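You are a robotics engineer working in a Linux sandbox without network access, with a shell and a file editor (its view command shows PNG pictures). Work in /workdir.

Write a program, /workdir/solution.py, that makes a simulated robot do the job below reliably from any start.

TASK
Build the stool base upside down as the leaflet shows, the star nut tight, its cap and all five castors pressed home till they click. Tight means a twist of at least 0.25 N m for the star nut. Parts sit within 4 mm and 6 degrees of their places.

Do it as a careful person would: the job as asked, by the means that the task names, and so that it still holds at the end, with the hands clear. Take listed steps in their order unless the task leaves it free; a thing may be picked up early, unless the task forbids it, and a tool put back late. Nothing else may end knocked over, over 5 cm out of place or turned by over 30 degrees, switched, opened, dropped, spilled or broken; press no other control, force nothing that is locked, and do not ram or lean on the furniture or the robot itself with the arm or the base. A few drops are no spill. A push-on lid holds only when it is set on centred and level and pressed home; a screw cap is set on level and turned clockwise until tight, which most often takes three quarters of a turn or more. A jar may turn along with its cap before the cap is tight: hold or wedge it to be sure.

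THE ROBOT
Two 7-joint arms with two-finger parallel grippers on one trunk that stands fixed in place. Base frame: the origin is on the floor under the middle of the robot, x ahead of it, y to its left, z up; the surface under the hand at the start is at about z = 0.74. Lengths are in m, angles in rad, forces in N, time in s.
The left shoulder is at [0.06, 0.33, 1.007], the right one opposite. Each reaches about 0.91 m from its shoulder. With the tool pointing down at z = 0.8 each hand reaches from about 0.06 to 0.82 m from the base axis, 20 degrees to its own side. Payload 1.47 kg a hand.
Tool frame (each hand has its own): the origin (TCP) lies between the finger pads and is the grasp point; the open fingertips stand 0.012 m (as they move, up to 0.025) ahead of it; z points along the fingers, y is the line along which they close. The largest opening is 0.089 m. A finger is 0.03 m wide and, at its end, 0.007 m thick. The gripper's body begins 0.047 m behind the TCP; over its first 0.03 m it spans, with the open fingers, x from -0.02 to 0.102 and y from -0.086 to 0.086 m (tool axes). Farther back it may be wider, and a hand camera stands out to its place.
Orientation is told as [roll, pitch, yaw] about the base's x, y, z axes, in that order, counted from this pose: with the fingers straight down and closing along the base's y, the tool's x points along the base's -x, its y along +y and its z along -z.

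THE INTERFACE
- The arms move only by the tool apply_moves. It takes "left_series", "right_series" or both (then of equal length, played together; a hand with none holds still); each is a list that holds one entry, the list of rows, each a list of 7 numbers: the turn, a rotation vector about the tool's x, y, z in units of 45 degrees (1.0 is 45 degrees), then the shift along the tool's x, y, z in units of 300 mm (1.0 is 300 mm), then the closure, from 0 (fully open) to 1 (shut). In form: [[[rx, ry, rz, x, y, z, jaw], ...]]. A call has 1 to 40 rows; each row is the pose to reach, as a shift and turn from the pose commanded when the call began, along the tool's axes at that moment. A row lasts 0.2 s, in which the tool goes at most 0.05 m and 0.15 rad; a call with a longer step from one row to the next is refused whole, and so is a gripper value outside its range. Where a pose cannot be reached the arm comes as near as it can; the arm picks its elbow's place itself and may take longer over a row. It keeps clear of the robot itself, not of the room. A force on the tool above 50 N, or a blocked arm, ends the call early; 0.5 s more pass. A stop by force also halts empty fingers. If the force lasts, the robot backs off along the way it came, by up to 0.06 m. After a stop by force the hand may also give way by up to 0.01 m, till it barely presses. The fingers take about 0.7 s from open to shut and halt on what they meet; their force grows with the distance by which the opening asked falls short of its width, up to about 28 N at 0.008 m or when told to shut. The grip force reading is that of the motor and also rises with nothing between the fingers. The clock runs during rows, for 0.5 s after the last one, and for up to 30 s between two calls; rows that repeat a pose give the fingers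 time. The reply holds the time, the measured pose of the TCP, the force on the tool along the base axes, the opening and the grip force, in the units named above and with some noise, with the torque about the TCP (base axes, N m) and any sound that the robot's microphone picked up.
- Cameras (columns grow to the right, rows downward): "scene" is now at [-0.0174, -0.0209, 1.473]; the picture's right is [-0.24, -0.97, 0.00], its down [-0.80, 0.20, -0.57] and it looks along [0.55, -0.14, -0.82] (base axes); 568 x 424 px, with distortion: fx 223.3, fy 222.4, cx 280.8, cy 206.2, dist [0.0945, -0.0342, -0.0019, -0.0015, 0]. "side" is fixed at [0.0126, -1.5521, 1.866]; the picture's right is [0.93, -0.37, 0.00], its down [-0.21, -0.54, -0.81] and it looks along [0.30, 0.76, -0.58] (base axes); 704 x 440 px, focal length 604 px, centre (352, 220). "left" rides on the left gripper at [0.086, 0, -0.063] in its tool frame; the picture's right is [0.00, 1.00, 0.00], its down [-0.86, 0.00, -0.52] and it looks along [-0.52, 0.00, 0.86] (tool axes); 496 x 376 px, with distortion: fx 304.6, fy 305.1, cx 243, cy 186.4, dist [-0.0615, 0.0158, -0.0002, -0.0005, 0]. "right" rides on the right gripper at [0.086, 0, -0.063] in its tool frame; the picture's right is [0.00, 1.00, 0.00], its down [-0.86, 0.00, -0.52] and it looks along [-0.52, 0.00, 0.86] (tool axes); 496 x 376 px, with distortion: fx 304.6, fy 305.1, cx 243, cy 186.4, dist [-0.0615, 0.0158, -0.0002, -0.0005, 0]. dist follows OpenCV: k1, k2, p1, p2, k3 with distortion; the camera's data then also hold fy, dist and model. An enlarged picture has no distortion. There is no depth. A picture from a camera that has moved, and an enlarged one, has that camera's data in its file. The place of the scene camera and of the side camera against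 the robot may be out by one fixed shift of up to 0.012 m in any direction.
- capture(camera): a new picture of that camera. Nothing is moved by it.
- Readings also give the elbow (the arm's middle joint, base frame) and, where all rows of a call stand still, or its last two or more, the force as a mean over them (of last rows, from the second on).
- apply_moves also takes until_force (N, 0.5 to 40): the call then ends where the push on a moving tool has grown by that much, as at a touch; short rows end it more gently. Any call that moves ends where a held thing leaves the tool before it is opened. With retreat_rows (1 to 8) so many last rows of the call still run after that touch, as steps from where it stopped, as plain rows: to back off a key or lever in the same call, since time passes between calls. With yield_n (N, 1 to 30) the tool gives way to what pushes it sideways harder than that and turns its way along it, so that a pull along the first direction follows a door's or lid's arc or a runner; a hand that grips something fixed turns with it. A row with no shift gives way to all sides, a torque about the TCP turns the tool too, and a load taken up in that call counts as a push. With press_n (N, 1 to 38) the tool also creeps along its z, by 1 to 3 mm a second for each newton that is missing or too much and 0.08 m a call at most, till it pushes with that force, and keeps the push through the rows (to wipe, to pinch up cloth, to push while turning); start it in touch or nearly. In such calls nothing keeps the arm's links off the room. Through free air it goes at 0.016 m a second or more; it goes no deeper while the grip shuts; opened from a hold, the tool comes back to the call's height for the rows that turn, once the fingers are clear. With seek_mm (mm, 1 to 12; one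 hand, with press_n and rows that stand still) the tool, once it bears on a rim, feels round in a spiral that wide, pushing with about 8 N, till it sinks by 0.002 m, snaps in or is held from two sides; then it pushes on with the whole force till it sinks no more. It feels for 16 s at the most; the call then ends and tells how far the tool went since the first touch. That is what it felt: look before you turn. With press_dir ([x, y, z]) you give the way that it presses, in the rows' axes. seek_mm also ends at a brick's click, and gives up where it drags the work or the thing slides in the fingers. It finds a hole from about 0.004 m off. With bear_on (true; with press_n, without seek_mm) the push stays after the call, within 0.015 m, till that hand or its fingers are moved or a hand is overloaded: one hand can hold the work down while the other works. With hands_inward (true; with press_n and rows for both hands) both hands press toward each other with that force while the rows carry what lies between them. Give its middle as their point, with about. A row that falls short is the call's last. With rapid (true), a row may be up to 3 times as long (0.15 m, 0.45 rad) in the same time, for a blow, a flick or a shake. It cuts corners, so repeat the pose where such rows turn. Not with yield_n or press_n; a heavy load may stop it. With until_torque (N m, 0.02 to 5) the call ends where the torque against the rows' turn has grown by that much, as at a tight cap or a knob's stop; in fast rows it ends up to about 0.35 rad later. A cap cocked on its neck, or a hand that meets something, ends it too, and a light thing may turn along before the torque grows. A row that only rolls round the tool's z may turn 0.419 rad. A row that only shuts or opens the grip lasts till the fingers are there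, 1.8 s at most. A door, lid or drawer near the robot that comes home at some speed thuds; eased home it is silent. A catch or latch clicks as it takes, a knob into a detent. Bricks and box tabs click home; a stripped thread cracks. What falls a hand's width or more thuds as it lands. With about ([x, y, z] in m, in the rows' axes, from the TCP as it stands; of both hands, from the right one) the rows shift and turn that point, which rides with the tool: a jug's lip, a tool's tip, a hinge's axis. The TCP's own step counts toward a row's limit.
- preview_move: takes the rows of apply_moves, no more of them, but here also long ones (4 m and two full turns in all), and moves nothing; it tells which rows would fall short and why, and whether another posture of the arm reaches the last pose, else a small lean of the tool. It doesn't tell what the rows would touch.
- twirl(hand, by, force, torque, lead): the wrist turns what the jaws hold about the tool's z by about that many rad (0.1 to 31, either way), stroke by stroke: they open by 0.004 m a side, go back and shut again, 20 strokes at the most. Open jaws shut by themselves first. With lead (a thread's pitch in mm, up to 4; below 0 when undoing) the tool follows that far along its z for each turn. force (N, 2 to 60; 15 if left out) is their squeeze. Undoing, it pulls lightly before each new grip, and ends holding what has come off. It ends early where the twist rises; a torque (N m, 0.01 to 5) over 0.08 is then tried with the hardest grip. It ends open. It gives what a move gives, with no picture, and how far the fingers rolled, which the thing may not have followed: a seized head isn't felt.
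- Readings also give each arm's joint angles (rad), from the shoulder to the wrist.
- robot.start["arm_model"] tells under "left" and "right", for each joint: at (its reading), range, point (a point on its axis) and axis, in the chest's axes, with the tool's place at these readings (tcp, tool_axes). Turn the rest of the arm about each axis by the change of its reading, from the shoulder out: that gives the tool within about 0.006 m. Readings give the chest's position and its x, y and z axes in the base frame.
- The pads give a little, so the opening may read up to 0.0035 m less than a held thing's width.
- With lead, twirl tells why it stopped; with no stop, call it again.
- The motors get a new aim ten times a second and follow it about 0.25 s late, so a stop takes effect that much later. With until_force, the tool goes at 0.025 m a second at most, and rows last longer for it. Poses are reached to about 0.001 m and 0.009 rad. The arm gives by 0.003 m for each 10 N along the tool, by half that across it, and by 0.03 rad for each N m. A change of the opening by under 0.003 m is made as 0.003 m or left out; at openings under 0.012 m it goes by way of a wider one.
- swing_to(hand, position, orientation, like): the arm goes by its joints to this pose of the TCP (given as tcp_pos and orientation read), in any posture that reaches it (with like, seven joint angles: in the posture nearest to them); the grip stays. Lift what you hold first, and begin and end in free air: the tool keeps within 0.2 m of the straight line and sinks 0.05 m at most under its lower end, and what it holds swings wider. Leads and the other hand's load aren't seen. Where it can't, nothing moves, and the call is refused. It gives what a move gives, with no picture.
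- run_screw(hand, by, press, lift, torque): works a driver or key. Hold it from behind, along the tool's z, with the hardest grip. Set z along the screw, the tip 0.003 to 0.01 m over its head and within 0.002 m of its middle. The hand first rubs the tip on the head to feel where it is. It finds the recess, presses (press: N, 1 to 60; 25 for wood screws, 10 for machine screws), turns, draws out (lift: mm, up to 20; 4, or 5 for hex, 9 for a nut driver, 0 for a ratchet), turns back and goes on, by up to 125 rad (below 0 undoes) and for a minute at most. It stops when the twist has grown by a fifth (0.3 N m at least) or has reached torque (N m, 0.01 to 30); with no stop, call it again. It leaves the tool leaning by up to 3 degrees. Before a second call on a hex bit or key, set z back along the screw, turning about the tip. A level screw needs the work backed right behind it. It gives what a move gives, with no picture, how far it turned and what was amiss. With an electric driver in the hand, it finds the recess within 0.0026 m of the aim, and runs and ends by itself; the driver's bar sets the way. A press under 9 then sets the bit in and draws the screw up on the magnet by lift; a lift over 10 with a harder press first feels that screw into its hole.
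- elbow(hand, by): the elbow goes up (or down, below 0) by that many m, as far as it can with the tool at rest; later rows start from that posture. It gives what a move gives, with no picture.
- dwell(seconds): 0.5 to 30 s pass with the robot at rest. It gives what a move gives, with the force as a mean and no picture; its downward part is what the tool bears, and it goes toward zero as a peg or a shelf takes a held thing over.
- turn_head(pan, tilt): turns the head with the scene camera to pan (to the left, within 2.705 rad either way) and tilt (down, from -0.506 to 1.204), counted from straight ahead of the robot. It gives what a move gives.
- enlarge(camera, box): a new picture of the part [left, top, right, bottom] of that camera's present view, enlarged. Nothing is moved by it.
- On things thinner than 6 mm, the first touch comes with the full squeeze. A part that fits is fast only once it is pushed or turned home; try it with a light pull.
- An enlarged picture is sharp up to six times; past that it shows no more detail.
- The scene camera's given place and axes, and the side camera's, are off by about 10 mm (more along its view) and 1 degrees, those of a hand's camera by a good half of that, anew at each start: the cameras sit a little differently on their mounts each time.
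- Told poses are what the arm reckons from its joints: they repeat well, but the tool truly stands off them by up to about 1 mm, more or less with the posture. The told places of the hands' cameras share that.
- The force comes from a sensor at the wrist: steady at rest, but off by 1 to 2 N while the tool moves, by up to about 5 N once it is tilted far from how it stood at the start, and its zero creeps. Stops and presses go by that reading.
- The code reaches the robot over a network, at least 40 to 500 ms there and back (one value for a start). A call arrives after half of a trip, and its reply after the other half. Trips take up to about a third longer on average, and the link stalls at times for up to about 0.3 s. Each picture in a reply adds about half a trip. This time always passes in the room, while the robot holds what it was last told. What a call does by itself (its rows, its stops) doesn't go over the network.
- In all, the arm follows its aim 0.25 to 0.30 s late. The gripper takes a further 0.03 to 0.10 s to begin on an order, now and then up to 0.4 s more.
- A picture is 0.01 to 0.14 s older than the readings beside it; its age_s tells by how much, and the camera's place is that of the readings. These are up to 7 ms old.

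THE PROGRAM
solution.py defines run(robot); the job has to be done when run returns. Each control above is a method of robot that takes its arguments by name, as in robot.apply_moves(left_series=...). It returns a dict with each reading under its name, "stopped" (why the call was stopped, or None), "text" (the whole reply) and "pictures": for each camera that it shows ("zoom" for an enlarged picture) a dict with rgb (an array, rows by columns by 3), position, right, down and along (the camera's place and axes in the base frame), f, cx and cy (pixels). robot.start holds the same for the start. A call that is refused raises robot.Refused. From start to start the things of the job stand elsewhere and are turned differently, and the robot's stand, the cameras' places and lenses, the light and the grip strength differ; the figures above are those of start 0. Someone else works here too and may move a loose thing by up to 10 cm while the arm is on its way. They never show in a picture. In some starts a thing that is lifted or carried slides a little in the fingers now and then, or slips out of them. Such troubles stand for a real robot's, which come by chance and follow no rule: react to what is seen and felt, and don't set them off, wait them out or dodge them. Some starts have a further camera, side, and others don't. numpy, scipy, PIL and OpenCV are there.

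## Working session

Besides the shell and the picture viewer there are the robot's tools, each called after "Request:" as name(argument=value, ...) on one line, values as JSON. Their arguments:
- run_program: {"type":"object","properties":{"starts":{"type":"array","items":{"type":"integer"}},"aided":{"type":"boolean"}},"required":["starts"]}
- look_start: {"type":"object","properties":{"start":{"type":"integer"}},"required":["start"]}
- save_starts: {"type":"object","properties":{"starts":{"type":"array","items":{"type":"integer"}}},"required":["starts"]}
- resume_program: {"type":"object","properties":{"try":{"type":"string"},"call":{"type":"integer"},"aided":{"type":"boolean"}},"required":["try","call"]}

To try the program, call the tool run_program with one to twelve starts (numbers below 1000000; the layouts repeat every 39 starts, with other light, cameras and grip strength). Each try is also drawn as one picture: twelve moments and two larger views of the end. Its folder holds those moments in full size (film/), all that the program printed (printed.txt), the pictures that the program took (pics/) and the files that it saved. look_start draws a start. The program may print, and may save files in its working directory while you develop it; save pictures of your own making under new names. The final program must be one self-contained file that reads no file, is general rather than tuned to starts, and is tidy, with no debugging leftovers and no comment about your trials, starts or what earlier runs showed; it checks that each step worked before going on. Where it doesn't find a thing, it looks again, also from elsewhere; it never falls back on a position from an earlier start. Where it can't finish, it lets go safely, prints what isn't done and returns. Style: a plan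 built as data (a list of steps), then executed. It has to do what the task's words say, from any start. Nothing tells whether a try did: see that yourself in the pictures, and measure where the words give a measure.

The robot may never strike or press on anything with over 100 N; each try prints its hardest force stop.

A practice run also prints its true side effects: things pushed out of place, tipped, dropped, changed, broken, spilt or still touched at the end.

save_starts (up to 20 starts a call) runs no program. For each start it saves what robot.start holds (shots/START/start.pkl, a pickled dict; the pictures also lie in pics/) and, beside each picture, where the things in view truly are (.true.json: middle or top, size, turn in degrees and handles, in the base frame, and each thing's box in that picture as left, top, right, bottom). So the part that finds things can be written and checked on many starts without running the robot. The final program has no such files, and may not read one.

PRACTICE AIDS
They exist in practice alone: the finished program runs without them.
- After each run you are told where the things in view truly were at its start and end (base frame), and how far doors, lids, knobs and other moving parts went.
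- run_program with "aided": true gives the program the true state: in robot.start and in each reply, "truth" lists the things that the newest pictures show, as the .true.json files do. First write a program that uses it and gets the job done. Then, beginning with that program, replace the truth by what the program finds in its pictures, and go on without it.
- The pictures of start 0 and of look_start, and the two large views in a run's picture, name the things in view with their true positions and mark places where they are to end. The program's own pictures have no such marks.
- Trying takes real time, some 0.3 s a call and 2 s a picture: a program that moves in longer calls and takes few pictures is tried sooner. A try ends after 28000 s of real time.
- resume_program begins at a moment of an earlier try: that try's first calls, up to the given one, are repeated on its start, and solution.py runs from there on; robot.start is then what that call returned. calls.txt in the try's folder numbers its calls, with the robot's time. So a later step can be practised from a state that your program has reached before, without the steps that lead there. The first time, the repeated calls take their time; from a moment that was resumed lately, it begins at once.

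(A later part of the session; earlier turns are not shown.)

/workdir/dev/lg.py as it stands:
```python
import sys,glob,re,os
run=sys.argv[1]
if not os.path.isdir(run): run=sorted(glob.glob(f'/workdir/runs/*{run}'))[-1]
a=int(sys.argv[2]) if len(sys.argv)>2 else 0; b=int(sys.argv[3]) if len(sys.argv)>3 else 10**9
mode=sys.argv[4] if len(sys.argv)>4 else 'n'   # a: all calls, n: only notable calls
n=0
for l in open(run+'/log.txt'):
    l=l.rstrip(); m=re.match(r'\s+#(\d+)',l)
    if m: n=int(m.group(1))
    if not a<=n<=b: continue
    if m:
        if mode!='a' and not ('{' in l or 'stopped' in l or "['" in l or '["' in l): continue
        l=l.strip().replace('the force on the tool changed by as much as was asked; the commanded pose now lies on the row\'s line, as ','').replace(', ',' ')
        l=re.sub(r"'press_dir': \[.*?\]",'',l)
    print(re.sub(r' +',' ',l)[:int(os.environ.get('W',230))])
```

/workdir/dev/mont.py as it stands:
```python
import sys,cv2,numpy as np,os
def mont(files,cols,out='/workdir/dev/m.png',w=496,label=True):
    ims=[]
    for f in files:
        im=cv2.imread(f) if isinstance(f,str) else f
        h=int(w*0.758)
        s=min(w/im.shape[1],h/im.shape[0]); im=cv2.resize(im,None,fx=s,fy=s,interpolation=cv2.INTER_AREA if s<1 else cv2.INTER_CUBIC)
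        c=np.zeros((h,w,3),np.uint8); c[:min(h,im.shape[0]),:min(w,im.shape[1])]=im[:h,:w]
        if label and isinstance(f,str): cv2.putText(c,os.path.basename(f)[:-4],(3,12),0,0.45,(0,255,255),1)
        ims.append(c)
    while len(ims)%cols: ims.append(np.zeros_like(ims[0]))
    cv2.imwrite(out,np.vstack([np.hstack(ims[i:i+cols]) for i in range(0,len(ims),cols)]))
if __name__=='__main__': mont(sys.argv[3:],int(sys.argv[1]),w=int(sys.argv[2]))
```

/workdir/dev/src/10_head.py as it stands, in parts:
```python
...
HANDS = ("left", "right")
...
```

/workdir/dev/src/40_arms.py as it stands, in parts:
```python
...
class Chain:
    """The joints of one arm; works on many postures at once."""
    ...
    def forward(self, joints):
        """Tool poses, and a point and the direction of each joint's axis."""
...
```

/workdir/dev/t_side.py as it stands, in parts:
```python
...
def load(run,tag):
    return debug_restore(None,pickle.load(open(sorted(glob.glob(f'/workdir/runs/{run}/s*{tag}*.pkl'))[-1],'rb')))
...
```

```bash
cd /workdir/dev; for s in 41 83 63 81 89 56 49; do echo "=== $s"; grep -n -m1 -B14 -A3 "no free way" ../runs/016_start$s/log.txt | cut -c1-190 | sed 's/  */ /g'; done
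```

```text
=== 41
867-refused 1 0.04 [ 0.497 -0.136 -0.178 2.412 -1.974 -0.452 1.524] [ 0.2814 -0.4018 -0.1577 2.1054 -0.0621 1.4339 -1.4557]
868-refused 1 0.09 [ 0.497 -0.136 -0.178 2.412 -1.974 -0.452 1.524] [ 0.2814 -0.4018 -0.1577 2.1054 -0.0621 1.4339 -1.4557]
869-refused 1 0 [ 0.497 -0.136 -0.178 2.412 -1.974 -0.452 1.524] [ 0.2825 -0.4015 -0.1588 2.105 -0.0624 1.4339 1.7445]
870-refused 1 0.04 [ 0.497 -0.136 -0.178 2.412 -1.974 -0.452 1.524] [ 0.2825 -0.4015 -0.1588 2.105 -0.0624 1.4339 1.7445]
871-refused 1 0.09 [ 0.497 -0.136 -0.178 2.412 -1.974 -0.452 1.524] [ 0.2825 -0.4015 -0.1588 2.105 -0.0624 1.4339 1.7445]
872-refused 1 0 [ 0.497 -0.136 -0.178 2.412 -1.974 -0.452 1.524] [ 0.7341 -0.1761 -0.1491 1.9041 -0.0264 1.4118 0.5913]
873-refused 1 0.04 [ 0.497 -0.136 -0.178 2.412 -1.974 -0.452 1.524] [ 0.7341 -0.1761 -0.1491 1.9041 -0.0264 1.4118 0.5913]
874-refused 1 0.09 [ 0.497 -0.136 -0.178 2.412 -1.974 -0.452 1.524] [ 0.7341 -0.1761 -0.1491 1.9041 -0.0264 1.4118 0.5913]
875-refused 1 0 [ 0.497 -0.136 -0.178 2.412 -1.974 -0.452 1.524] [ 0.7311 -0.1764 -0.1463 1.9044 -0.026 1.4118 -1.0091]
876-refused 1 0.04 [ 0.497 -0.136 -0.178 2.412 -1.974 -0.452 1.524] [ 0.7311 -0.1764 -0.1463 1.9044 -0.026 1.4118 -1.0091]
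877-refused 1 0.09 [ 0.497 -0.136 -0.178 2.412 -1.974 -0.452 1.524] [ 0.7311 -0.1764 -0.1463 1.9044 -0.026 1.4118 -1.0091]
878-refused 1 0 [ 0.497 -0.136 -0.178 2.412 -1.974 -0.452 1.524] [ 0.7325 -0.1762 -0.1478 1.9042 -0.0262 1.4118 2.1908]
879-refused 1 0.04 [ 0.497 -0.136 -0.178 2.412 -1.974 -0.452 1.524] [ 0.7325 -0.1762 -0.1478 1.9042 -0.0262 1.4118 2.1908]
880-refused 1 0.09 [ 0.497 -0.136 -0.178 2.412 -1.974 -0.452 1.524] [ 0.7325 -0.1762 -0.1478 1.9042 -0.0262 1.4118 2.1908]
881:TROUBLE press the five castors home no free way for the right hand 
882-refused 0 0 [ 0.497 -0.136 -0.178 2.412 -1.974 -0.452 1.524] [ 1.3457 0.9164 -0.2861 1.1413 -0.6394 1.0746 1.7491]
883-refused 0 0.04 [ 0.497 -0.136 -0.178 2.412 -1.974 -0.452 1.524] [ 1.344 0.8712 -0.2804 1.1091 -0.6308 1.1341 1.6976]
884-refused 0 0.09 [ 0.497 -0.136 -0.178 2.412 -1.974 -0.452 1.524] [ 1.3393 0.8355 -0.2742 1.0349 -0.6165 1.2193 1.6264]
=== 83
887-refused 1 0.04 [ 0.108 -0.195 -0.084 2.48 1.911 -0.396 -1.567] [ 0.2828 -0.4023 -0.1588 2.1057 -0.0626 1.4338 1.745 ]
888-refused 1 0.09 [ 0.108 -0.195 -0.084 2.48 1.911 -0.396 -1.567] [ 0.2828 -0.4023 -0.1588 2.1057 -0.0626 1.4338 1.745 ]
889-refused 1 0 [ 0.108 -0.195 -0.084 2.48 1.911 -0.396 -1.567] [ 0.2811 -0.4022 -0.1577 2.1056 -0.0622 1.4337 -1.4558]
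890-refused 1 0.04 [ 0.108 -0.195 -0.084 2.48 1.911 -0.396 -1.567] [ 0.2811 -0.4022 -0.1577 2.1056 -0.0622 1.4337 -1.4558]
891-refused 1 0.09 [ 0.108 -0.195 -0.084 2.48 1.911 -0.396 -1.567] [ 0.2811 -0.4022 -0.1577 2.1056 -0.0622 1.4337 -1.4558]
892-refused 1 0 [ 0.108 -0.195 -0.084 2.48 1.911 -0.396 -1.567] [ 0.7342 -0.1771 -0.1491 1.9051 -0.0265 1.4115 0.5916]
893-refused 1 0.04 [ 0.108 -0.195 -0.084 2.48 1.911 -0.396 -1.567] [ 0.7342 -0.1771 -0.1491 1.9051 -0.0265 1.4115 0.5916]
894-refused 1 0.09 [ 0.108 -0.195 -0.084 2.48 1.911 -0.396 -1.567] [ 0.7342 -0.1771 -0.1491 1.9051 -0.0265 1.4115 0.5916]
895-refused 1 0 [ 0.108 -0.195 -0.084 2.48 1.911 -0.396 -1.567] [ 0.7328 -0.1767 -0.1478 1.9048 -0.0263 1.4115 2.1914]
896-refused 1 0.04 [ 0.108 -0.195 -0.084 2.48 1.911 -0.396 -1.567] [ 0.7328 -0.1767 -0.1478 1.9048 -0.0263 1.4115 2.1914]
897-refused 1 0.09 [ 0.108 -0.195 -0.084 2.48 1.911 -0.396 -1.567] [ 0.7328 -0.1767 -0.1478 1.9048 -0.0263 1.4115 2.1914]
898-refused 1 0 [ 0.108 -0.195 -0.084 2.48 1.911 -0.396 -1.567] [ 0.7309 -0.1769 -0.1463 1.905 -0.026 1.4115 -1.0091]
899-refused 1 0.04 [ 0.108 -0.195 -0.084 2.48 1.911 -0.396 -1.567] [ 0.7309 -0.1769 -0.1463 1.905 -0.026 1.4115 -1.0091]
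900-refused 1 0.09 [ 0.108 -0.195 -0.084 2.48 1.911 -0.396 -1.567] [ 0.7309 -0.1769 -0.1463 1.905 -0.026 1.4115 -1.0091]
901:TROUBLE press the cap home no free way for the left hand 
902-refused 0 0 [ 0.108 -0.195 -0.084 2.48 1.911 -0.396 -1.567] [-0.2308 0.3643 -0.1498 1.8155 0.1011 1.3127 0.0967]
903-refused 0 0.04 [ 0.108 -0.195 -0.084 2.48 1.911 -0.396 -1.567] [-0.2298 0.3193 -0.1528 1.7596 0.0925 1.4128 0.106 ]
904-refused 0 0.09 [ 0.108 -0.195 -0.084 2.48 1.911 -0.396 -1.567] [-0.2293 0.2815 -0.1563 1.6662 0.0855 1.5432 0.1155]
=== 63
776-refused 1 0.04 [-0.279 -0.148 -0.148 2.41 -2.023 -0.309 1.719] [ 0.2822 -0.4025 -0.1588 2.106 -0.0625 1.4337 1.7446]
777-refused 1 0.09 [-0.279 -0.148 -0.148 2.41 -2.023 -0.309 1.719] [ 0.2822 -0.4025 -0.1588 2.106 -0.0625 1.4337 1.7446]
778-refused 1 0 [-0.279 -0.148 -0.148 2.41 -2.023 -0.309 1.719] [ 0.2809 -0.4023 -0.1578 2.1059 -0.0621 1.4337 -1.4558]
779-refused 1 0.04 [-0.279 -0.148 -0.148 2.41 -2.023 -0.309 1.719] [ 0.2809 -0.4023 -0.1578 2.1059 -0.0621 1.4337 -1.4558]
780-refused 1 0.09 [-0.279 -0.148 -0.148 2.41 -2.023 -0.309 1.719] [ 0.2809 -0.4023 -0.1578 2.1059 -0.0621 1.4337 -1.4558]
781-refused 1 0 [-0.279 -0.148 -0.148 2.41 -2.023 -0.309 1.719] [ 0.7337 -0.1771 -0.1491 1.9053 -0.0264 1.4115 0.5913]
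782-refused 1 0.04 [-0.279 -0.148 -0.148 2.41 -2.023 -0.309 1.719] [ 0.7337 -0.1771 -0.1491 1.9053 -0.0264 1.4115 0.5913]
783-refused 1 0.09 [-0.279 -0.148 -0.148 2.41 -2.023 -0.309 1.719] [ 0.7337 -0.1771 -0.1491 1.9053 -0.0264 1.4115 0.5913]
784-refused 1 0 [-0.279 -0.148 -0.148 2.41 -2.023 -0.309 1.719] [ 0.7323 -0.1772 -0.1478 1.9054 -0.0262 1.4115 2.1912]
785-refused 1 0.04 [-0.279 -0.148 -0.148 2.41 -2.023 -0.309 1.719] [ 0.7323 -0.1772 -0.1478 1.9054 -0.0262 1.4115 2.1912]
786-refused 1 0.09 [-0.279 -0.148 -0.148 2.41 -2.023 -0.309 1.719] [ 0.7323 -0.1772 -0.1478 1.9054 -0.0262 1.4115 2.1912]
787-refused 1 0 [-0.279 -0.148 -0.148 2.41 -2.023 -0.309 1.719] [ 0.7307 -0.177 -0.1463 1.9052 -0.0259 1.4115 -1.0091]
788-refused 1 0.04 [-0.279 -0.148 -0.148 2.41 -2.023 -0.309 1.719] [ 0.7307 -0.177 -0.1463 1.9052 -0.0259 1.4115 -1.0091]
789-refused 1 0.09 [-0.279 -0.148 -0.148 2.41 -2.023 -0.309 1.719] [ 0.7307 -0.177 -0.1463 1.9052 -0.0259 1.4115 -1.0091]
790:TROUBLE press the cap home no free way for the left hand 
791-refused 0 0 [-0.279 -0.148 -0.148 2.41 -2.023 -0.309 1.719] [ 0.0174 0.4311 -0.1503 1.7172 0.0183 1.3473 -0.1372]
792-refused 0 0.04 [-0.279 -0.148 -0.148 2.41 -2.023 -0.309 1.719] [ 0.0182 0.3892 -0.1523 1.6598 0.012 1.4462 -0.1362]
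793-refused 0 0.09 [-0.279 -0.148 -0.148 2.41 -2.023 -0.309 1.719] [ 0.0183 0.3556 -0.1547 1.5631 0.0069 1.5761 -0.1371]
=== 81
267- #162 t=359.1 l apply [0.4629, 0.3689, 0.8222] F [0.4, -0.1, -1.2] M [0.01, 0.06, 0.01] gap 0.0299 27.8 
268- #163 t=360.6 l apply [0.4613, 0.369, 0.8937] F [0.2, 0.0, -1.3] M [-0.01, 0.04, 0.01] gap 0.0299 27.6 
269- #164 t=365.3 l swing [0.4912, 0.398, 0.8837] F [0.6, 0.4, -0.7] M [-0.02, 0.02, 0.06] gap 0.0299 28 
270- #165 t=366.8 l apply [0.4909, 0.3976, 0.839] F [0.2, -0.3, -0.9] M [0.03, -0.03, 0.01] gap 0.0299 28.1 
271- #166 look l [ 0.1 0.1 1. 2.8 -5.3 -3.8]
272-load [ 0. -0.26 0.5 -0.96 -5.75 2.85] 0.7927 0.7676
273- #167 t=368.4 l apply [0.4929, 0.3979, 0.8301] F [0.5, -0.2, -1.0] M [0.02, 0.0, 0.01] gap 0.0299 27.4 
274- #168 t=371.1 l apply {'until_force': 4} [0.4913, 0.3979, 0.7877] F [0.6, 0.0, -1.2] M [0.0, 0.03, 0.04] gap 0.0299 28.1 
275- #169 t=373.8 l apply {'until_force': 3} [0.4911, 0.3978, 0.7772] F [0.7, -0.1, 0.7] M [0.09, 0.04, 0.02] gap 0.0299 27.5 
276- #170 t=375.2 l apply [0.4892, 0.3979, 0.7793] F [0.6, -0.1, -0.4] M [0.01, 0.08, 0.03] gap 0.0392 0.5 
277- #171 t=376.9 l apply [0.5323, 0.3978, 0.8058] F [0.7, -0.1, -0.1] M [0.0, 0.11, 0.02] gap 0.0389 0 
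278-plan leg [0.464 0.38 0.7626] None
279-plan leg [0.8493 0.4241 0.7586] None
280- #172 t=383.6 l apply [0.5313, 0.3977, 0.8055] F [0.6, -0.1, 0.1] M [0.01, 0.06, 0.02] gap 0.0889 0.1 
281:TROUBLE drop the five legs into the hub no free way for the left hand 
282- #173 t=385.2 l apply [0.5314, 0.3977, 0.8065] F [0.5, -0.1, 0.1] M [0.01, 0.05, 0.02] gap 0.0889 0.1 ['left hand out of reach, approached as far as the arm can: row 1 (row 1: the a
283-TROUBLE drop the five legs into the hub no free way for the left hand 
284- #174 t=386.6 l apply [0.5314, 0.3977, 0.8063] F [0.5, -0.1, 0.1] M [0.01, 0.05, 0.02] gap 0.0889 0.1 ['left hand out of reach, approached as far as the arm can: row 1 (row 1: the a
=== 89
1076-refused 1 0.04 [ 0.398 0.033 -0.374 2.211 2.04 -0.414 -1.655] [ 0.2812 -0.4025 -0.1578 2.1063 -0.0622 1.4335 -1.4559]
1077-refused 1 0.09 [ 0.398 0.033 -0.374 2.211 2.04 -0.414 -1.655] [ 0.2812 -0.4025 -0.1578 2.1063 -0.0622 1.4335 -1.4559]
1078-refused 1 0 [ 0.398 0.033 -0.374 2.211 2.04 -0.414 -1.655] [ 0.2827 -0.4028 -0.1588 2.1065 -0.0626 1.4336 1.7448]
1079-refused 1 0.04 [ 0.398 0.033 -0.374 2.211 2.04 -0.414 -1.655] [ 0.2827 -0.4028 -0.1588 2.1065 -0.0626 1.4336 1.7448]
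1080-refused 1 0.09 [ 0.398 0.033 -0.374 2.211 2.04 -0.414 -1.655] [ 0.2827 -0.4028 -0.1588 2.1065 -0.0626 1.4336 1.7448]
1081-refused 1 0 [ 0.398 0.033 -0.374 2.211 2.04 -0.414 -1.655] [ 0.7342 -0.1775 -0.149 1.906 -0.0266 1.4112 0.5915]
1082-refused 1 0.04 [ 0.398 0.033 -0.374 2.211 2.04 -0.414 -1.655] [ 0.7342 -0.1775 -0.149 1.906 -0.0266 1.4112 0.5915]
1083-refused 1 0.09 [ 0.398 0.033 -0.374 2.211 2.04 -0.414 -1.655] [ 0.7342 -0.1775 -0.149 1.906 -0.0266 1.4112 0.5915]
1084-refused 1 0 [ 0.398 0.033 -0.374 2.211 2.04 -0.414 -1.655] [ 0.731 -0.1771 -0.1463 1.9057 -0.026 1.4112 -1.0091]
1085-refused 1 0.04 [ 0.398 0.033 -0.374 2.211 2.04 -0.414 -1.655] [ 0.731 -0.1771 -0.1463 1.9057 -0.026 1.4112 -1.0091]
1086-refused 1 0.09 [ 0.398 0.033 -0.374 2.211 2.04 -0.414 -1.655] [ 0.731 -0.1771 -0.1463 1.9057 -0.026 1.4112 -1.0091]
1087-refused 1 0 [ 0.398 0.033 -0.374 2.211 2.04 -0.414 -1.655] [ 0.7329 -0.1773 -0.1477 1.9058 -0.0263 1.4112 2.1914]
1088-refused 1 0.04 [ 0.398 0.033 -0.374 2.211 2.04 -0.414 -1.655] [ 0.7329 -0.1773 -0.1477 1.9058 -0.0263 1.4112 2.1914]
1089-refused 1 0.09 [ 0.398 0.033 -0.374 2.211 2.04 -0.414 -1.655] [ 0.7329 -0.1773 -0.1477 1.9058 -0.0263 1.4112 2.1914]
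1090:TROUBLE press the five castors home no free way for the right hand 
1091-refused 0 0 [ 0.398 0.033 -0.374 2.211 2.04 -0.414 -1.655] [ 0.0278 0.1789 -0.2556 2.5874 0.4123 -0.4074 -0.1356]
1092- #676 t=1417.3 r swing [0.548, -0.5163, 0.9155] F [-0.1, -0.7, -0.3] M [0.1, 0.02, 0.07] gap 0.0509 27.7 
1093- #677 t=1418.7 r apply [0.5483, -0.5154, 0.8307] F [0.1, -0.7, 0.1] M [0.11, 0.09, 0.04] gap 0.0509 28.2 
=== 56
955-refused 1 0.04 [ 0.658 -0.028 -0.15 2.578 0.918 -0.489 -0.581] [ 0.2815 -0.4026 -0.1577 2.1064 -0.0621 1.4336 -1.4554]
956-refused 1 0.09 [ 0.658 -0.028 -0.15 2.578 0.918 -0.489 -0.581] [ 0.2815 -0.4026 -0.1577 2.1064 -0.0621 1.4336 -1.4554]
957-refused 1 0 [ 0.658 -0.028 -0.15 2.578 0.918 -0.489 -0.581] [ 0.2828 -0.4026 -0.1588 2.1063 -0.0626 1.4336 1.745 ]
958-refused 1 0.04 [ 0.658 -0.028 -0.15 2.578 0.918 -0.489 -0.581] [ 0.2828 -0.4026 -0.1588 2.1063 -0.0626 1.4336 1.745 ]
959-refused 1 0.09 [ 0.658 -0.028 -0.15 2.578 0.918 -0.489 -0.581] [ 0.2828 -0.4026 -0.1588 2.1063 -0.0626 1.4336 1.745 ]
960-refused 1 0 [ 0.658 -0.028 -0.15 2.578 0.918 -0.489 -0.581] [ 0.7344 -0.1771 -0.149 1.9054 -0.0265 1.4113 0.5918]
961-refused 1 0.04 [ 0.658 -0.028 -0.15 2.578 0.918 -0.489 -0.581] [ 0.7344 -0.1771 -0.149 1.9054 -0.0265 1.4113 0.5918]
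962-refused 1 0.09 [ 0.658 -0.028 -0.15 2.578 0.918 -0.489 -0.581] [ 0.7344 -0.1771 -0.149 1.9054 -0.0265 1.4113 0.5918]
963-refused 1 0 [ 0.658 -0.028 -0.15 2.578 0.918 -0.489 -0.581] [ 0.7314 -0.1771 -0.1463 1.9055 -0.026 1.4113 -1.0087]
964-refused 1 0.04 [ 0.658 -0.028 -0.15 2.578 0.918 -0.489 -0.581] [ 0.7314 -0.1771 -0.1463 1.9055 -0.026 1.4113 -1.0087]
965-refused 1 0.09 [ 0.658 -0.028 -0.15 2.578 0.918 -0.489 -0.581] [ 0.7314 -0.1771 -0.1463 1.9055 -0.026 1.4113 -1.0087]
966-refused 1 0 [ 0.658 -0.028 -0.15 2.578 0.918 -0.489 -0.581] [ 0.7329 -0.177 -0.1477 1.9054 -0.0263 1.4114 2.1915]
967-refused 1 0.04 [ 0.658 -0.028 -0.15 2.578 0.918 -0.489 -0.581] [ 0.7329 -0.177 -0.1477 1.9054 -0.0263 1.4114 2.1915]
968-refused 1 0.09 [ 0.658 -0.028 -0.15 2.578 0.918 -0.489 -0.581] [ 0.7329 -0.177 -0.1477 1.9054 -0.0263 1.4114 2.1915]
969:TROUBLE press the five castors home no free way for the right hand 
970- #586 t=1397.6 r swing [0.5654, -0.2232, 0.8788] F [0.2, -0.1, -0.1] M [-0.03, 0.1, 0.04] gap 0.0509 27.8 
971- #587 t=1399.0 r apply [0.5644, -0.2237, 0.8351] F [-0.1, -0.3, -0.5] M [-0.02, 0.03, 0.05] gap 0.0509 27.9 
972- #588 look r [ 0.2 0.5 -1.2 4.3 -0.1 3.6]
=== 49
914-refused 1 0.04 [-0.866 -0.426 -0.232 2.707 -2.075 -0.534 1.438] [ 0.2819 -0.4023 -0.1577 2.1058 -0.0621 1.4339 -1.4551]
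915-refused 1 0.09 [-0.866 -0.426 -0.232 2.707 -2.075 -0.534 1.438] [ 0.2819 -0.4023 -0.1577 2.1058 -0.0621 1.4339 -1.4551]
916-refused 1 0 [-0.866 -0.426 -0.232 2.707 -2.075 -0.534 1.438] [ 0.2831 -0.4019 -0.1587 2.1054 -0.0624 1.4339 1.7452]
917-refused 1 0.04 [-0.866 -0.426 -0.232 2.707 -2.075 -0.534 1.438] [ 0.2831 -0.4019 -0.1587 2.1054 -0.0624 1.4339 1.7452]
918-refused 1 0.09 [-0.866 -0.426 -0.232 2.707 -2.075 -0.534 1.438] [ 0.2831 -0.4019 -0.1587 2.1054 -0.0624 1.4339 1.7452]
919-refused 1 0 [-0.866 -0.426 -0.232 2.707 -2.075 -0.534 1.438] [ 0.7347 -0.1764 -0.149 1.9044 -0.0264 1.4117 0.5919]
920-refused 1 0.04 [-0.866 -0.426 -0.232 2.707 -2.075 -0.534 1.438] [ 0.7347 -0.1764 -0.149 1.9044 -0.0264 1.4117 0.5919]
921-refused 1 0.09 [-0.866 -0.426 -0.232 2.707 -2.075 -0.534 1.438] [ 0.7347 -0.1764 -0.149 1.9044 -0.0264 1.4117 0.5919]
922-refused 1 0 [-0.866 -0.426 -0.232 2.707 -2.075 -0.534 1.438] [ 0.7316 -0.1766 -0.1463 1.9047 -0.0259 1.4117 -1.0086]
923-refused 1 0.04 [-0.866 -0.426 -0.232 2.707 -2.075 -0.534 1.438] [ 0.7316 -0.1766 -0.1463 1.9047 -0.0259 1.4117 -1.0086]
924-refused 1 0.09 [-0.866 -0.426 -0.232 2.707 -2.075 -0.534 1.438] [ 0.7316 -0.1766 -0.1463 1.9047 -0.0259 1.4117 -1.0086]
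925-refused 1 0 [-0.866 -0.426 -0.232 2.707 -2.075 -0.534 1.438] [ 0.733 -0.1763 -0.1478 1.9044 -0.0261 1.4117 2.1914]
926-refused 1 0.04 [-0.866 -0.426 -0.232 2.707 -2.075 -0.534 1.438] [ 0.733 -0.1763 -0.1478 1.9044 -0.0261 1.4117 2.1914]
927-refused 1 0.09 [-0.866 -0.426 -0.232 2.707 -2.075 -0.534 1.438] [ 0.733 -0.1763 -0.1478 1.9044 -0.0261 1.4117 2.1914]
928:TROUBLE press the five castors home no free way for the right hand 
929- #546 t=1277.4 r swing [0.5018, -0.5465, 0.8705] F [-1.0, -0.2, -0.5] M [0.01, -0.11, 0.03] gap 0.0504 27.7 
930- #547 t=1278.7 r apply [0.5016, -0.5474, 0.8268] F [-1.3, 0.1, -0.8] M [-0.03, -0.17, 0.01] gap 0.0504 27.9 
931- #548 look r [ 0.2 0.9 -1. -2.2 2.2 3.4]
```

```bash
cd /workdir/dev; grep -i -m3 refus ../runs/016_start41/calls.txt | cut -c1-400; tail -5 ../runs/016_start41/calls.txt | cut -c1-300; python3 - <<'EOF'
from dv import *
np.set_printoptions(precision=3,suppress=True,linewidth=200)
st=pickle.load(open('/workdir/shots/0/start.pkl','rb'))
for h in HANDS:
    c=Chain(st,h);print(h,c.low,c.high);P,p,a=c.forward(np.zeros((1,7)));print(p[0],a[0],P[0])
EOF
for s in 41 83 63 89 56 49; do echo "=== $s"; grep -m1 -B8 "^refused 0 0 " <(tac ../runs/016_start$s/log.txt | sed -n '1,$p' | tac | awk '/no free way/{exit} {print}' | tail -45) | cut -c1-200 | sed 's/  */ /g'; done; grep -m2 "out of reach" ../runs/016_start81/log.txt | cut -c1-700
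```

```text
517 1402.6 s apply_moves
518 1404.4 s apply_moves
519 1406.2 s apply_moves
520 1408.7 s apply_moves
521 1412.0 s swing_to
left [-3.054 -2.025 -3.054 -0.052 -3.054 -1.658 -3.054] [3.054 2.059 3.054 3.159 3.054 3.107 3.054]
[[ 0.06   0.33   1.007]
 [ 0.06   0.33   1.007]
 [ 0.06   0.33   1.3  ]
 [ 0.113  0.33   1.3  ]
 [ 0.035  0.33   1.643]
 [ 0.035  0.33   1.643]
 [-0.041  0.33   1.74 ]] [[ 0.  0. -1.]
 [ 0.  1.  0.]
 [-0. -0. -1.]
 [ 0.  1.  0.]
 [-0. -0. -1.]
 [ 0.  1.  0.]
 [-0. -0. -1.]] [[-1.    -0.     0.    -0.041]
 [ 0.    -1.     0.     0.33 ]
 [ 0.     0.     1.     1.89 ]
 [ 0.     0.     0.     1.   ]]
right [-3.054 -2.025 -3.054 -0.052 -3.054 -1.658 -3.054] [3.054 2.059 3.054 3.159 3.054 3.107 3.054]
[[ 0.06  -0.33   1.007]
 [ 0.06  -0.33   1.007]
 [ 0.06  -0.33   1.3  ]
 [ 0.113 -0.33   1.3  ]
 [ 0.035 -0.33   1.643]
 [ 0.035 -0.33   1.643]
 [-0.041 -0.33   1.74 ]] [[ 0.  0.  1.]
 [ 0.  1.  0.]
 [ 0. -0.  1.]
 [ 0.  1.  0.]
 [ 0. -0.  1.]
 [ 0.  1.  0.]
 [ 0. -0.  1.]] [[-1.    -0.     0.    -0.041]
 [ 0.    -1.    -0.    -0.33 ]
 [ 0.    -0.     1.     1.889]
 [ 0.     0.     0.     1.   ]]
=== 41
=== 83
hover [-0.06 -0.01 -0.36 -0.17 -5.04 -0. ] 0.8265
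 #540 t=1454.3 l apply [0.4813, 0.4746, 0.8196] F [0.3, 0.2, -1.3] M [-0.04, -0.16, 0.04] gap 0.0324 0 
 #541 t=1457.4 l apply {'until_force': 6} [0.481, 0.4759, 0.7701] F [0.2, 0.1, -1.0] M [-0.04, -0.15, 0.04] gap 0.0324 0.1 
 #542 t=1459.2 l apply [0.481, 0.4758, 0.7702] F [0.3, -0.1, -1.2] M [-0.02, -0.16, 0.06] gap 0.0177 27.8 
 #543 t=1461.5 l apply [0.4817, 0.4756, 0.8051] F [0.3, 0.4, -1.1] M [-0.07, -0.14, 0.01] gap 0.0177 27.9 
 #544 look l [-0.4 1. -0.1 -1.1 0.5 -1.4]
load [ 0.43 -0.91 0.47 0.01 -1.55 -0.08] 0.8033 0.4546
 #545 t=1463.7 l apply [0.4815, 0.4756, 0.8748] F [0.4, 0.3, -1.7] M [-0.04, -0.17, 0.03] gap 0.0177 28 
refused 0 0 [ 0.145 0.003 -0.234 2.826 0.611 -0.51 -0.257] [-0.2308 0.3643 -0.1498 1.8155 0.1011 1.3127 0.0967]
=== 63
hover [-0.05 0. 0.26 0.13 -6.13 0. ] 0.799
 #481 t=1126.5 l apply [0.5188, 0.3912, 0.8197] F [-0.3, -0.3, -0.5] M [0.02, -0.06, 0.03] gap 0.0315 0.1 
 #482 t=1129.6 l apply {'until_force': 6} [0.5196, 0.3912, 0.7704] F [0.0, -0.4, -0.6] M [0.03, -0.05, 0.04] gap 0.0315 0 
 #483 t=1131.2 l apply [0.5194, 0.3912, 0.7704] F [-0.2, -0.4, -0.6] M [0.03, -0.07, 0.04] gap 0.0175 28 
 #484 t=1133.1 l apply [0.5188, 0.3911, 0.8055] F [-0.2, -0.5, -0.5] M [0.05, -0.05, 0.05] gap 0.0175 27.6 
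 #485 look l [ 0.6 0.9 -0.6 3.2 3.3 -1.2]
load [ 0.21 -0.1 -0.25 -0.02 3.28 0.21] 0.8598 0.8324
 #486 t=1134.9 l apply [0.5193, 0.3913, 0.874] F [-0.4, -0.3, -0.7] M [0.02, -0.09, 0.02] gap 0.0175 27.7 
refused 0 0 [-0.304 0.042 -0.009 2.787 -0.468 -0.497 0.194] [ 0.0174 0.4311 -0.1503 1.7172 0.0183 1.3473 -0.1372]
=== 89
=== 56
=== 49
 #537 t=1258.8 r apply [0.3553, -0.5459, 0.8163] F [-1.3, 0.3, 0.0] M [-0.06, -0.17, -0.03] gap 0.0649 0 
 #538 t=1261.7 r apply {'until_force': 6} [0.3561, -0.5462, 0.7662] F [-1.2, 0.1, 0.2] M [-0.03, -0.15, 0.0] gap 0.0649 0.1 
 #539 t=1263.2 r apply [0.356, -0.5463, 0.7676] F [-1.4, 0.3, 3.0] M [-0.02, -0.15, -0.01] gap 0.0504 27.7 
 #540 t=1265.2 r apply [0.3562, -0.5461, 0.801] F [-1.0, 0.0, -0.9] M [-0.03, -0.15, 0.01] gap 0.0504 27.5 
 #541 look r [-0.1 0.3 -0.5 1.3 0.1 0.6]
load [ 1.3 -0.47 -0.53 -5. 5.71 -21.04] 0.8256 0.2636
 #542 t=1266.7 r apply [0.3579, -0.5205, 0.8021] F [-1.2, 0.2, -0.9] M [-0.04, -0.17, 0.0] gap 0.0504 27.7 
 #543 t=1268.1 r apply [0.3584, -0.5209, 0.8714] F [-0.8, -0.1, -0.7] M [-0.02, -0.13, 0.01] gap 0.0504 27.4 
refused 0 0 [-0.756 -0.171 -0.37 3.037 -1.091 -0.586 0.291] [ 1.2032 0.9723 -0.2865 0.9994 -0.6391 1.1723 -1.773 ]
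    #173 t=385.2 l apply  [0.5314, 0.3977, 0.8065] F [0.5, -0.1, 0.1] M [0.01, 0.05, 0.02] gap 0.0889 0.1  ['left hand out of reach, approached as far as the arm can: row 1 (row 1: the arm is stretched; short by 0.009 m and 0.0 rad)']
    #174 t=386.6 l apply  [0.5314, 0.3977, 0.8063] F [0.5, -0.1, 0.1] M [0.01, 0.05, 0.02] gap 0.0889 0.1  ['left hand out of reach, approached as far as the arm can: row 1 (row 1: the arm is stretched; short by 0.01 m and 0.0 rad)']
```

```bash
cd /workdir/dev; W=200 python3 lg.py 016_start81 138 171 a
```

```text
#138 t=301.4 l apply [0.617 0.3887 0.815] F [0.2 -0.1 -1.0] M [0.0 0.02 0.0] gap 0.0299 27.8
#139 look l [-0.2 -0. -0.2 -2.7 -1.1 -0.9]
load [ 0.37 0.48 -0.85 6.35 -1.37 -2.56] 0.753 0.5927
#140 t=303.7 l apply [0.6173 0.3885 0.8835] F [0.5 -0.1 -0.8] M [0.01 0.06 0.01] gap 0.0299 27.7
#141 t=305.2 l swing [0.564 0.1699 0.8831] F [0.3 0.2 -0.8] M [-0.05 0.06 0.01] gap 0.0299 28.2
#142 t=306.8 l apply [0.5635 0.1714 0.8298] F [0.1 0.0 -1.2] M [0.0 0.03 0.01] gap 0.0299 28
#143 look l [-0.1 0.9 -0.3 2. -1.2 -2.7]
load [ 0. 0. 0. -0. 0. -0.] 0.801 0.781
core [-0.93 0.53 0.18 -0.08 -0.09 1.63] 0.905
line up [ 0.26 1.01 12.02] [-0.11 -0.06 0.06]
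#144 t=309.0 l apply [0.5637 0.17 0.8179] F [0.2 0.0 -1.2] M [-0.01 0.04 0.0] gap 0.0299 28.2
#145 look l [ 0. -0.6 0. 1.8 -1. -1.1]
load [-0. -0. 0. 0. 0. -0.] 0.7374 0.7174
core [ 0.04 -0.24 0.05 -0.09 -0.05 0.29] 0.9067
line up [ 0.43 -0.16 5.87] [-0.1 -0.05 0.04]
#146 t=311.0 l apply [0.563 0.1704 0.8118] F [0.2 0.1 -1.2] M [-0.03 0.05 0.01] gap 0.0299 27.9
#147 look l [ 0.2 0.3 0.1 1.5 -1.1 -1.1]
load [ 0. 0. 0. -0. -0. -0.] 0.7327 0.7127
core [ 0.02 -0.02 -0.02 -0.12 -0.02 -1.73] 0.886
line up [-0.27 -0.1 -0.11] [-0.08 -0.06 0.16]
#148 t=316.4 l apply {'until_force': 4} [0.5635 0.17 0.7797] F [0.0 -0.2 0.4] M [0.08 0.02 0.0] gap 0.0299 27.5 stopped in row 19 (left hand): far along as the tool got
short 0.0007269
#149 t=318.1 l apply [0.5635 0.17 0.7797] F [0.3 -0.2 0.2] M [0.02 0.05 0.01] gap 0.0389 0.1
#150 t=319.8 l apply [0.5637 0.1698 0.8298] F [0.4 -0.1 0.2] M [0.02 0.06 0.0] gap 0.0389 0.1
#151 look l [ 0.8 -0. 0.4 0.8 -0.8 0.4]
seat leg [-0.25 -1.05 1.22] 0.5971 0.7739
leg [-0.01 -0.53 0.02 -0.01 -0.03 0.13] 0.7759
STATE 151 leg_done real 527
STATE 151 drop_the_five_le real 527
plan leg [0.4271 0.3881 0.7587] None
plan leg [0.8493 0.4241 0.7586] None
aside leg [0.4271 0.3881 0.7587] -> [0.464 0.38 0.7696] 121
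pick leg left cost 0.1199 lean 0.0001852 180 slope -2.906e-06 open 0.04394 [0.015 0. 0.0097]
#152 t=341.1 l apply [0.5637 0.1698 0.8294] F [0.3 0.0 0.2] M [0.0 0.05 0.0] gap 0.0886 0.1
#153 t=342.2 l apply [0.5636 0.17 0.8578] F [0.4 0.0 0.6] M [0.01 0.07 0.01] gap 0.0886 0
#154 t=346.6 l swing [0.4266 0.3734 0.8567] F [0.4 0.0 0.3] M [0.01 0.06 0.01] gap 0.0886 0.1
#155 t=347.9 l apply [0.4264 0.3733 0.8477] F [0.2 -0.1 0.5] M [0.02 0.05 0.01] gap 0.0886 0.1
#156 look l [ 0.2 -0.7 -0.2 -1.4 0. 2.3]
hover [-3.24 -0.44 -0.07 -0. -0.09 3.4 ] 0.7167
#157 t=350.1 l apply [0.4262 0.37 0.8377] F [0.2 0.1 0.3] M [-0.01 0.03 0.02] gap 0.0439 0.1
#158 t=353.4 l apply {'until_force': 6} [0.4262 0.3697 0.7873] F [0.2 0.0 0.5] M [0.0 0.03 0.02] gap 0.0439 0
#159 t=355.0 l apply [0.4261 0.3696 0.7874] F [0.3 0.2 0.4] M [0.05 0.06 0.02] gap 0.0299 27.5
#160 t=357.1 l apply [0.4263 0.3695 0.8224] F [0.2 -0.1 -0.9] M [0.01 0.03 0.01] gap 0.0299 27.5
#161 look l [-0.6 -0.1 -0. 4.6 -0.4 -2. ]
load [ 2.42 -0.11 3.34 -3.05 -63.31 -3.97] 0.8259 0.3626
#162 t=359.1 l apply [0.4629 0.3689 0.8222] F [0.4 -0.1 -1.2] M [0.01 0.06 0.01] gap 0.0299 27.8
#163 t=360.6 l apply [0.4613 0.369 0.8937] F [0.2 0.0 -1.3] M [-0.01 0.04 0.01] gap 0.0299 27.6
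#164 t=365.3 l swing [0.4912 0.398 0.8837] F [0.6 0.4 -0.7] M [-0.02 0.02 0.06] gap 0.0299 28
#165 t=366.8 l apply [0.4909 0.3976 0.839] F [0.2 -0.3 -0.9] M [0.03 -0.03 0.01] gap 0.0299 28.1
#166 look l [ 0.1 0.1 1. 2.8 -5.3 -3.8]
load [ 0. -0.26 0.5 -0.96 -5.75 2.85] 0.7927 0.7676
#167 t=368.4 l apply [0.4929 0.3979 0.8301] F [0.5 -0.2 -1.0] M [0.02 0.0 0.01] gap 0.0299 27.4
#168 t=371.1 l apply {'until_force': 4} [0.4913 0.3979 0.7877] F [0.6 0.0 -1.2] M [0.0 0.03 0.04] gap 0.0299 28.1
#169 t=373.8 l apply {'until_force': 3} [0.4911 0.3978 0.7772] F [0.7 -0.1 0.7] M [0.09 0.04 0.02] gap 0.0299 27.5
#170 t=375.2 l apply [0.4892 0.3979 0.7793] F [0.6 -0.1 -0.4] M [0.01 0.08 0.03] gap 0.0392 0.5
#171 t=376.9 l apply [0.5323 0.3978 0.8058] F [0.7 -0.1 -0.1] M [0.0 0.11 0.02] gap 0.0389 0
plan leg [0.464 0.38 0.7626] None
plan leg [0.8493 0.4241 0.7586] None
```

```bash
cd /workdir/dev; grep -n -E "^(TROUBLE|aside|pick|plan|examine|   leaning)" ../runs/016_start68/log.txt | sed -n 20,75p | cut -c1-170; echo; grep -n -E "^(TROUBLE|aside|pick|plan|examine|   leaning)" ../runs/016_start84/log.txt | grep -A30 -m1 "plan cap" | cut -c1-170
```

```text
274:plan leg [0.3539 0.3753 0.7588] 0.2874
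281:examine leg [0.353  0.3746 0.7588] 0 0.6149
282:   leaning [0.3531 0.3746 0.7592] 0 0.6159 0.0003666
283:plan leg [0.353  0.3746 0.7588] 0.2927
284:pick leg left cost 0.2927 lean 0.0001066 0.0009968 slope 1.209e-06 open 0.04394 [-0.015   0.      0.0396]
322:plan leg [0.6809 0.5063 0.7586] None
329:examine leg [0.6824 0.5073 0.759 ] 0 0.6615
330:   leaning [0.6823 0.5073 0.7595] 0 0.6665 0.0006806
331:plan leg [0.6824 0.5073 0.759 ] None
332:aside leg [0.6824 0.5073 0.759 ] -> [0.57   0.474  0.7587] 0
333:pick leg left cost 0.2499 lean 0.0007683 0.001917 slope 1.334e-05 open 0.04394 [0.015  0.     0.0396]
354:plan leg [0.57   0.474  0.7587] None
361:examine leg [0.57   0.4744 0.7589] 0 0.6542
362:   leaning [0.57   0.4742 0.7594] 1 0.6639 0.0007702
363:plan leg [0.57   0.4744 0.7589] None
364:aside leg [0.57   0.4744 0.7589] -> [0.57   0.474  0.7587] 0
365:pick leg left cost 0.1328 lean 0.002587 0.002327 slope 4.513e-05 open 0.04394 [0.015  0.     0.0396]
386:plan leg [0.57   0.474  0.7587] None
393:examine leg [0.5706 0.4742 0.7589] 0 0.6713
394:   leaning [0.5706 0.4739 0.7593] 1 0.6779 0.0006473
395:plan leg [0.5706 0.4742 0.7589] None
396:aside leg [0.5706 0.4742 0.7589] -> [0.57   0.474  0.7587] 0
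397:pick leg left cost 0.1331 lean 0.003116 0.002792 slope 5.436e-05 open 0.04394 [0.015  0.     0.0396]
418:plan leg [0.57   0.474  0.7587] None
425:examine leg [0.5701 0.4749 0.7589] 0 0.6649
426:   leaning [0.5701 0.4746 0.7594] 1 0.6704 0.0006442
427:plan leg [0.5701 0.4749 0.7589] None
428:aside leg [0.5701 0.4749 0.7589] -> [0.57   0.474  0.7587] 0
429:pick leg left cost 0.1333 lean 0.002586 0.00177 slope 4.511e-05 open 0.04394 [0.015  0.     0.0396]
450:plan leg [0.57   0.474  0.7587] None
457:examine leg [0.57   0.4745 0.759 ] 0 0.6657
458:   leaning [0.57   0.4742 0.7595] 1 0.6717 0.0007167
459:plan leg [0.57   0.4745 0.759 ] None
460:aside leg [0.57   0.4745 0.759 ] -> [0.57   0.474  0.7587] 0
461:pick leg left cost 0.1329 lean 0.002488 0.002157 slope 4.341e-05 open 0.04394 [0.015  0.     0.0396]
482:plan leg [0.57   0.474  0.7587] None
489:examine leg [0.5704 0.4744 0.759 ] 0 0.6648
490:   leaning [0.5704 0.4741 0.7596] 1 0.6721 0.0007754
491:plan leg [0.5704 0.4744 0.759 ] None
492:aside leg [0.5704 0.4744 0.759 ] -> [0.57   0.474  0.7587] 0
493:pick leg left cost 0.1329 lean 0.002462 0.0009784 slope 4.295e-05 open 0.04394 [0.015  0.     0.0396]
514:plan leg [0.57   0.474  0.7587] None
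521:examine leg [0.5709 0.4741 0.759 ] 0 0.6729
522:   leaning [0.5709 0.4739 0.7595] 0 0.6772 0.0006608
523:plan leg [0.5709 0.4741 0.759 ] None
524:aside leg [0.5709 0.4741 0.759 ] -> [0.57   0.474  0.7587] 0
525:pick leg left cost 0.1333 lean 0.002013 0.0006457 slope 3.51e-05 open 0.04394 [0.015  0.     0.0396]
546:TROUBLE drop the five legs into the hub no leg could be brought into a fit grip 
588:plan leg [0.5706 0.4738 0.7586] None
594:examine leg [0.57   0.4743 0.7589] 0 0.6763
595:   leaning [0.57   0.4741 0.7594] 1 0.6814 0.0006283
596:plan leg [0.57   0.4743 0.7589] None
597:aside leg [0.57   0.4743 0.7589] -> [0.57   0.474  0.7587] 0
598:pick leg left cost 0.1328 lean 0.002822 0.0008106 slope 4.923e-05 open 0.04394 [0.015  0.     0.0396]
619:plan leg [0.57   0.474  0.7587] None
626:examine leg [0.57   0.4746 0.759 ] 0 0.6656

700:plan cap [0.6509 0.3688 0.7459] None
711:examine cap [0.6514 0.3682 0.7459] 0 0.8069
712:   leaning [0.6515 0.3682 0.7458] 1 0.8287 0.0003178
713:plan cap [0.6514 0.3682 0.7459] None
714:aside cap [0.6514 0.3682 0.7459] -> [0.588  0.368  0.7459] 0
715:pick cap left cost 0.5989 lean 0.002437 0 slope 5.482e-06 open 0.032 [0.     0.     0.0259]
737:plan cap [0.588  0.368  0.7459] None
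747:examine cap [0.5882 0.3682 0.7459] 0 0.8114
748:   leaning [0.5881 0.368  0.7459] 2 0.8403 0.0002819
749:plan cap [0.5882 0.3682 0.7459] None
750:aside cap [0.5882 0.3682 0.7459] -> [0.588  0.368  0.7459] 0
751:pick cap left cost 0.5355 lean 0.003865 0 slope -2.995e-07 open 0.032 [0.     0.     0.0259]
773:plan cap [0.588  0.368  0.7459] None
783:examine cap [0.5892 0.3685 0.7459] 0 0.8078
784:   leaning [0.5891 0.3683 0.7462] 1 0.813 0.0004396
785:plan cap [0.5892 0.3685 0.7459] None
786:aside cap [0.5892 0.3685 0.7459] -> [0.588  0.368  0.7459] 0
787:pick cap left cost 0.5365 lean 0.002737 0 slope 1.808e-07 open 0.032 [0.     0.     0.0259]
809:plan cap [0.588  0.368  0.7459] None
819:examine cap [0.5885 0.3684 0.7459] 0 0.8132
820:   leaning [0.5885 0.3683 0.7459] 2 0.8218 0.000279
821:plan cap [0.5885 0.3684 0.7459] None
822:aside cap [0.5885 0.3684 0.7459] -> [0.588  0.368  0.7459] 0
823:pick cap left cost 0.5359 lean 0.003373 0 slope -2.936e-06 open 0.032 [0.     0.     0.0259]
845:plan cap [0.588  0.368  0.7459] None
855:examine cap [0.588  0.3678 0.7459] 0 0.8324
856:   leaning [0.5879 0.3676 0.7461] 1 0.833 0.0003521
857:plan cap [0.588  0.3678 0.7459] None
858:aside cap [0.588  0.3678 0.7459] -> [0.588  0.368  0.7459] 0
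859:pick cap left cost 0.5354 lean 0.003193 0 slope -6.61e-06 open 0.032 [0.     0.     0.0259]
881:plan cap [0.588  0.368  0.7459] None
```

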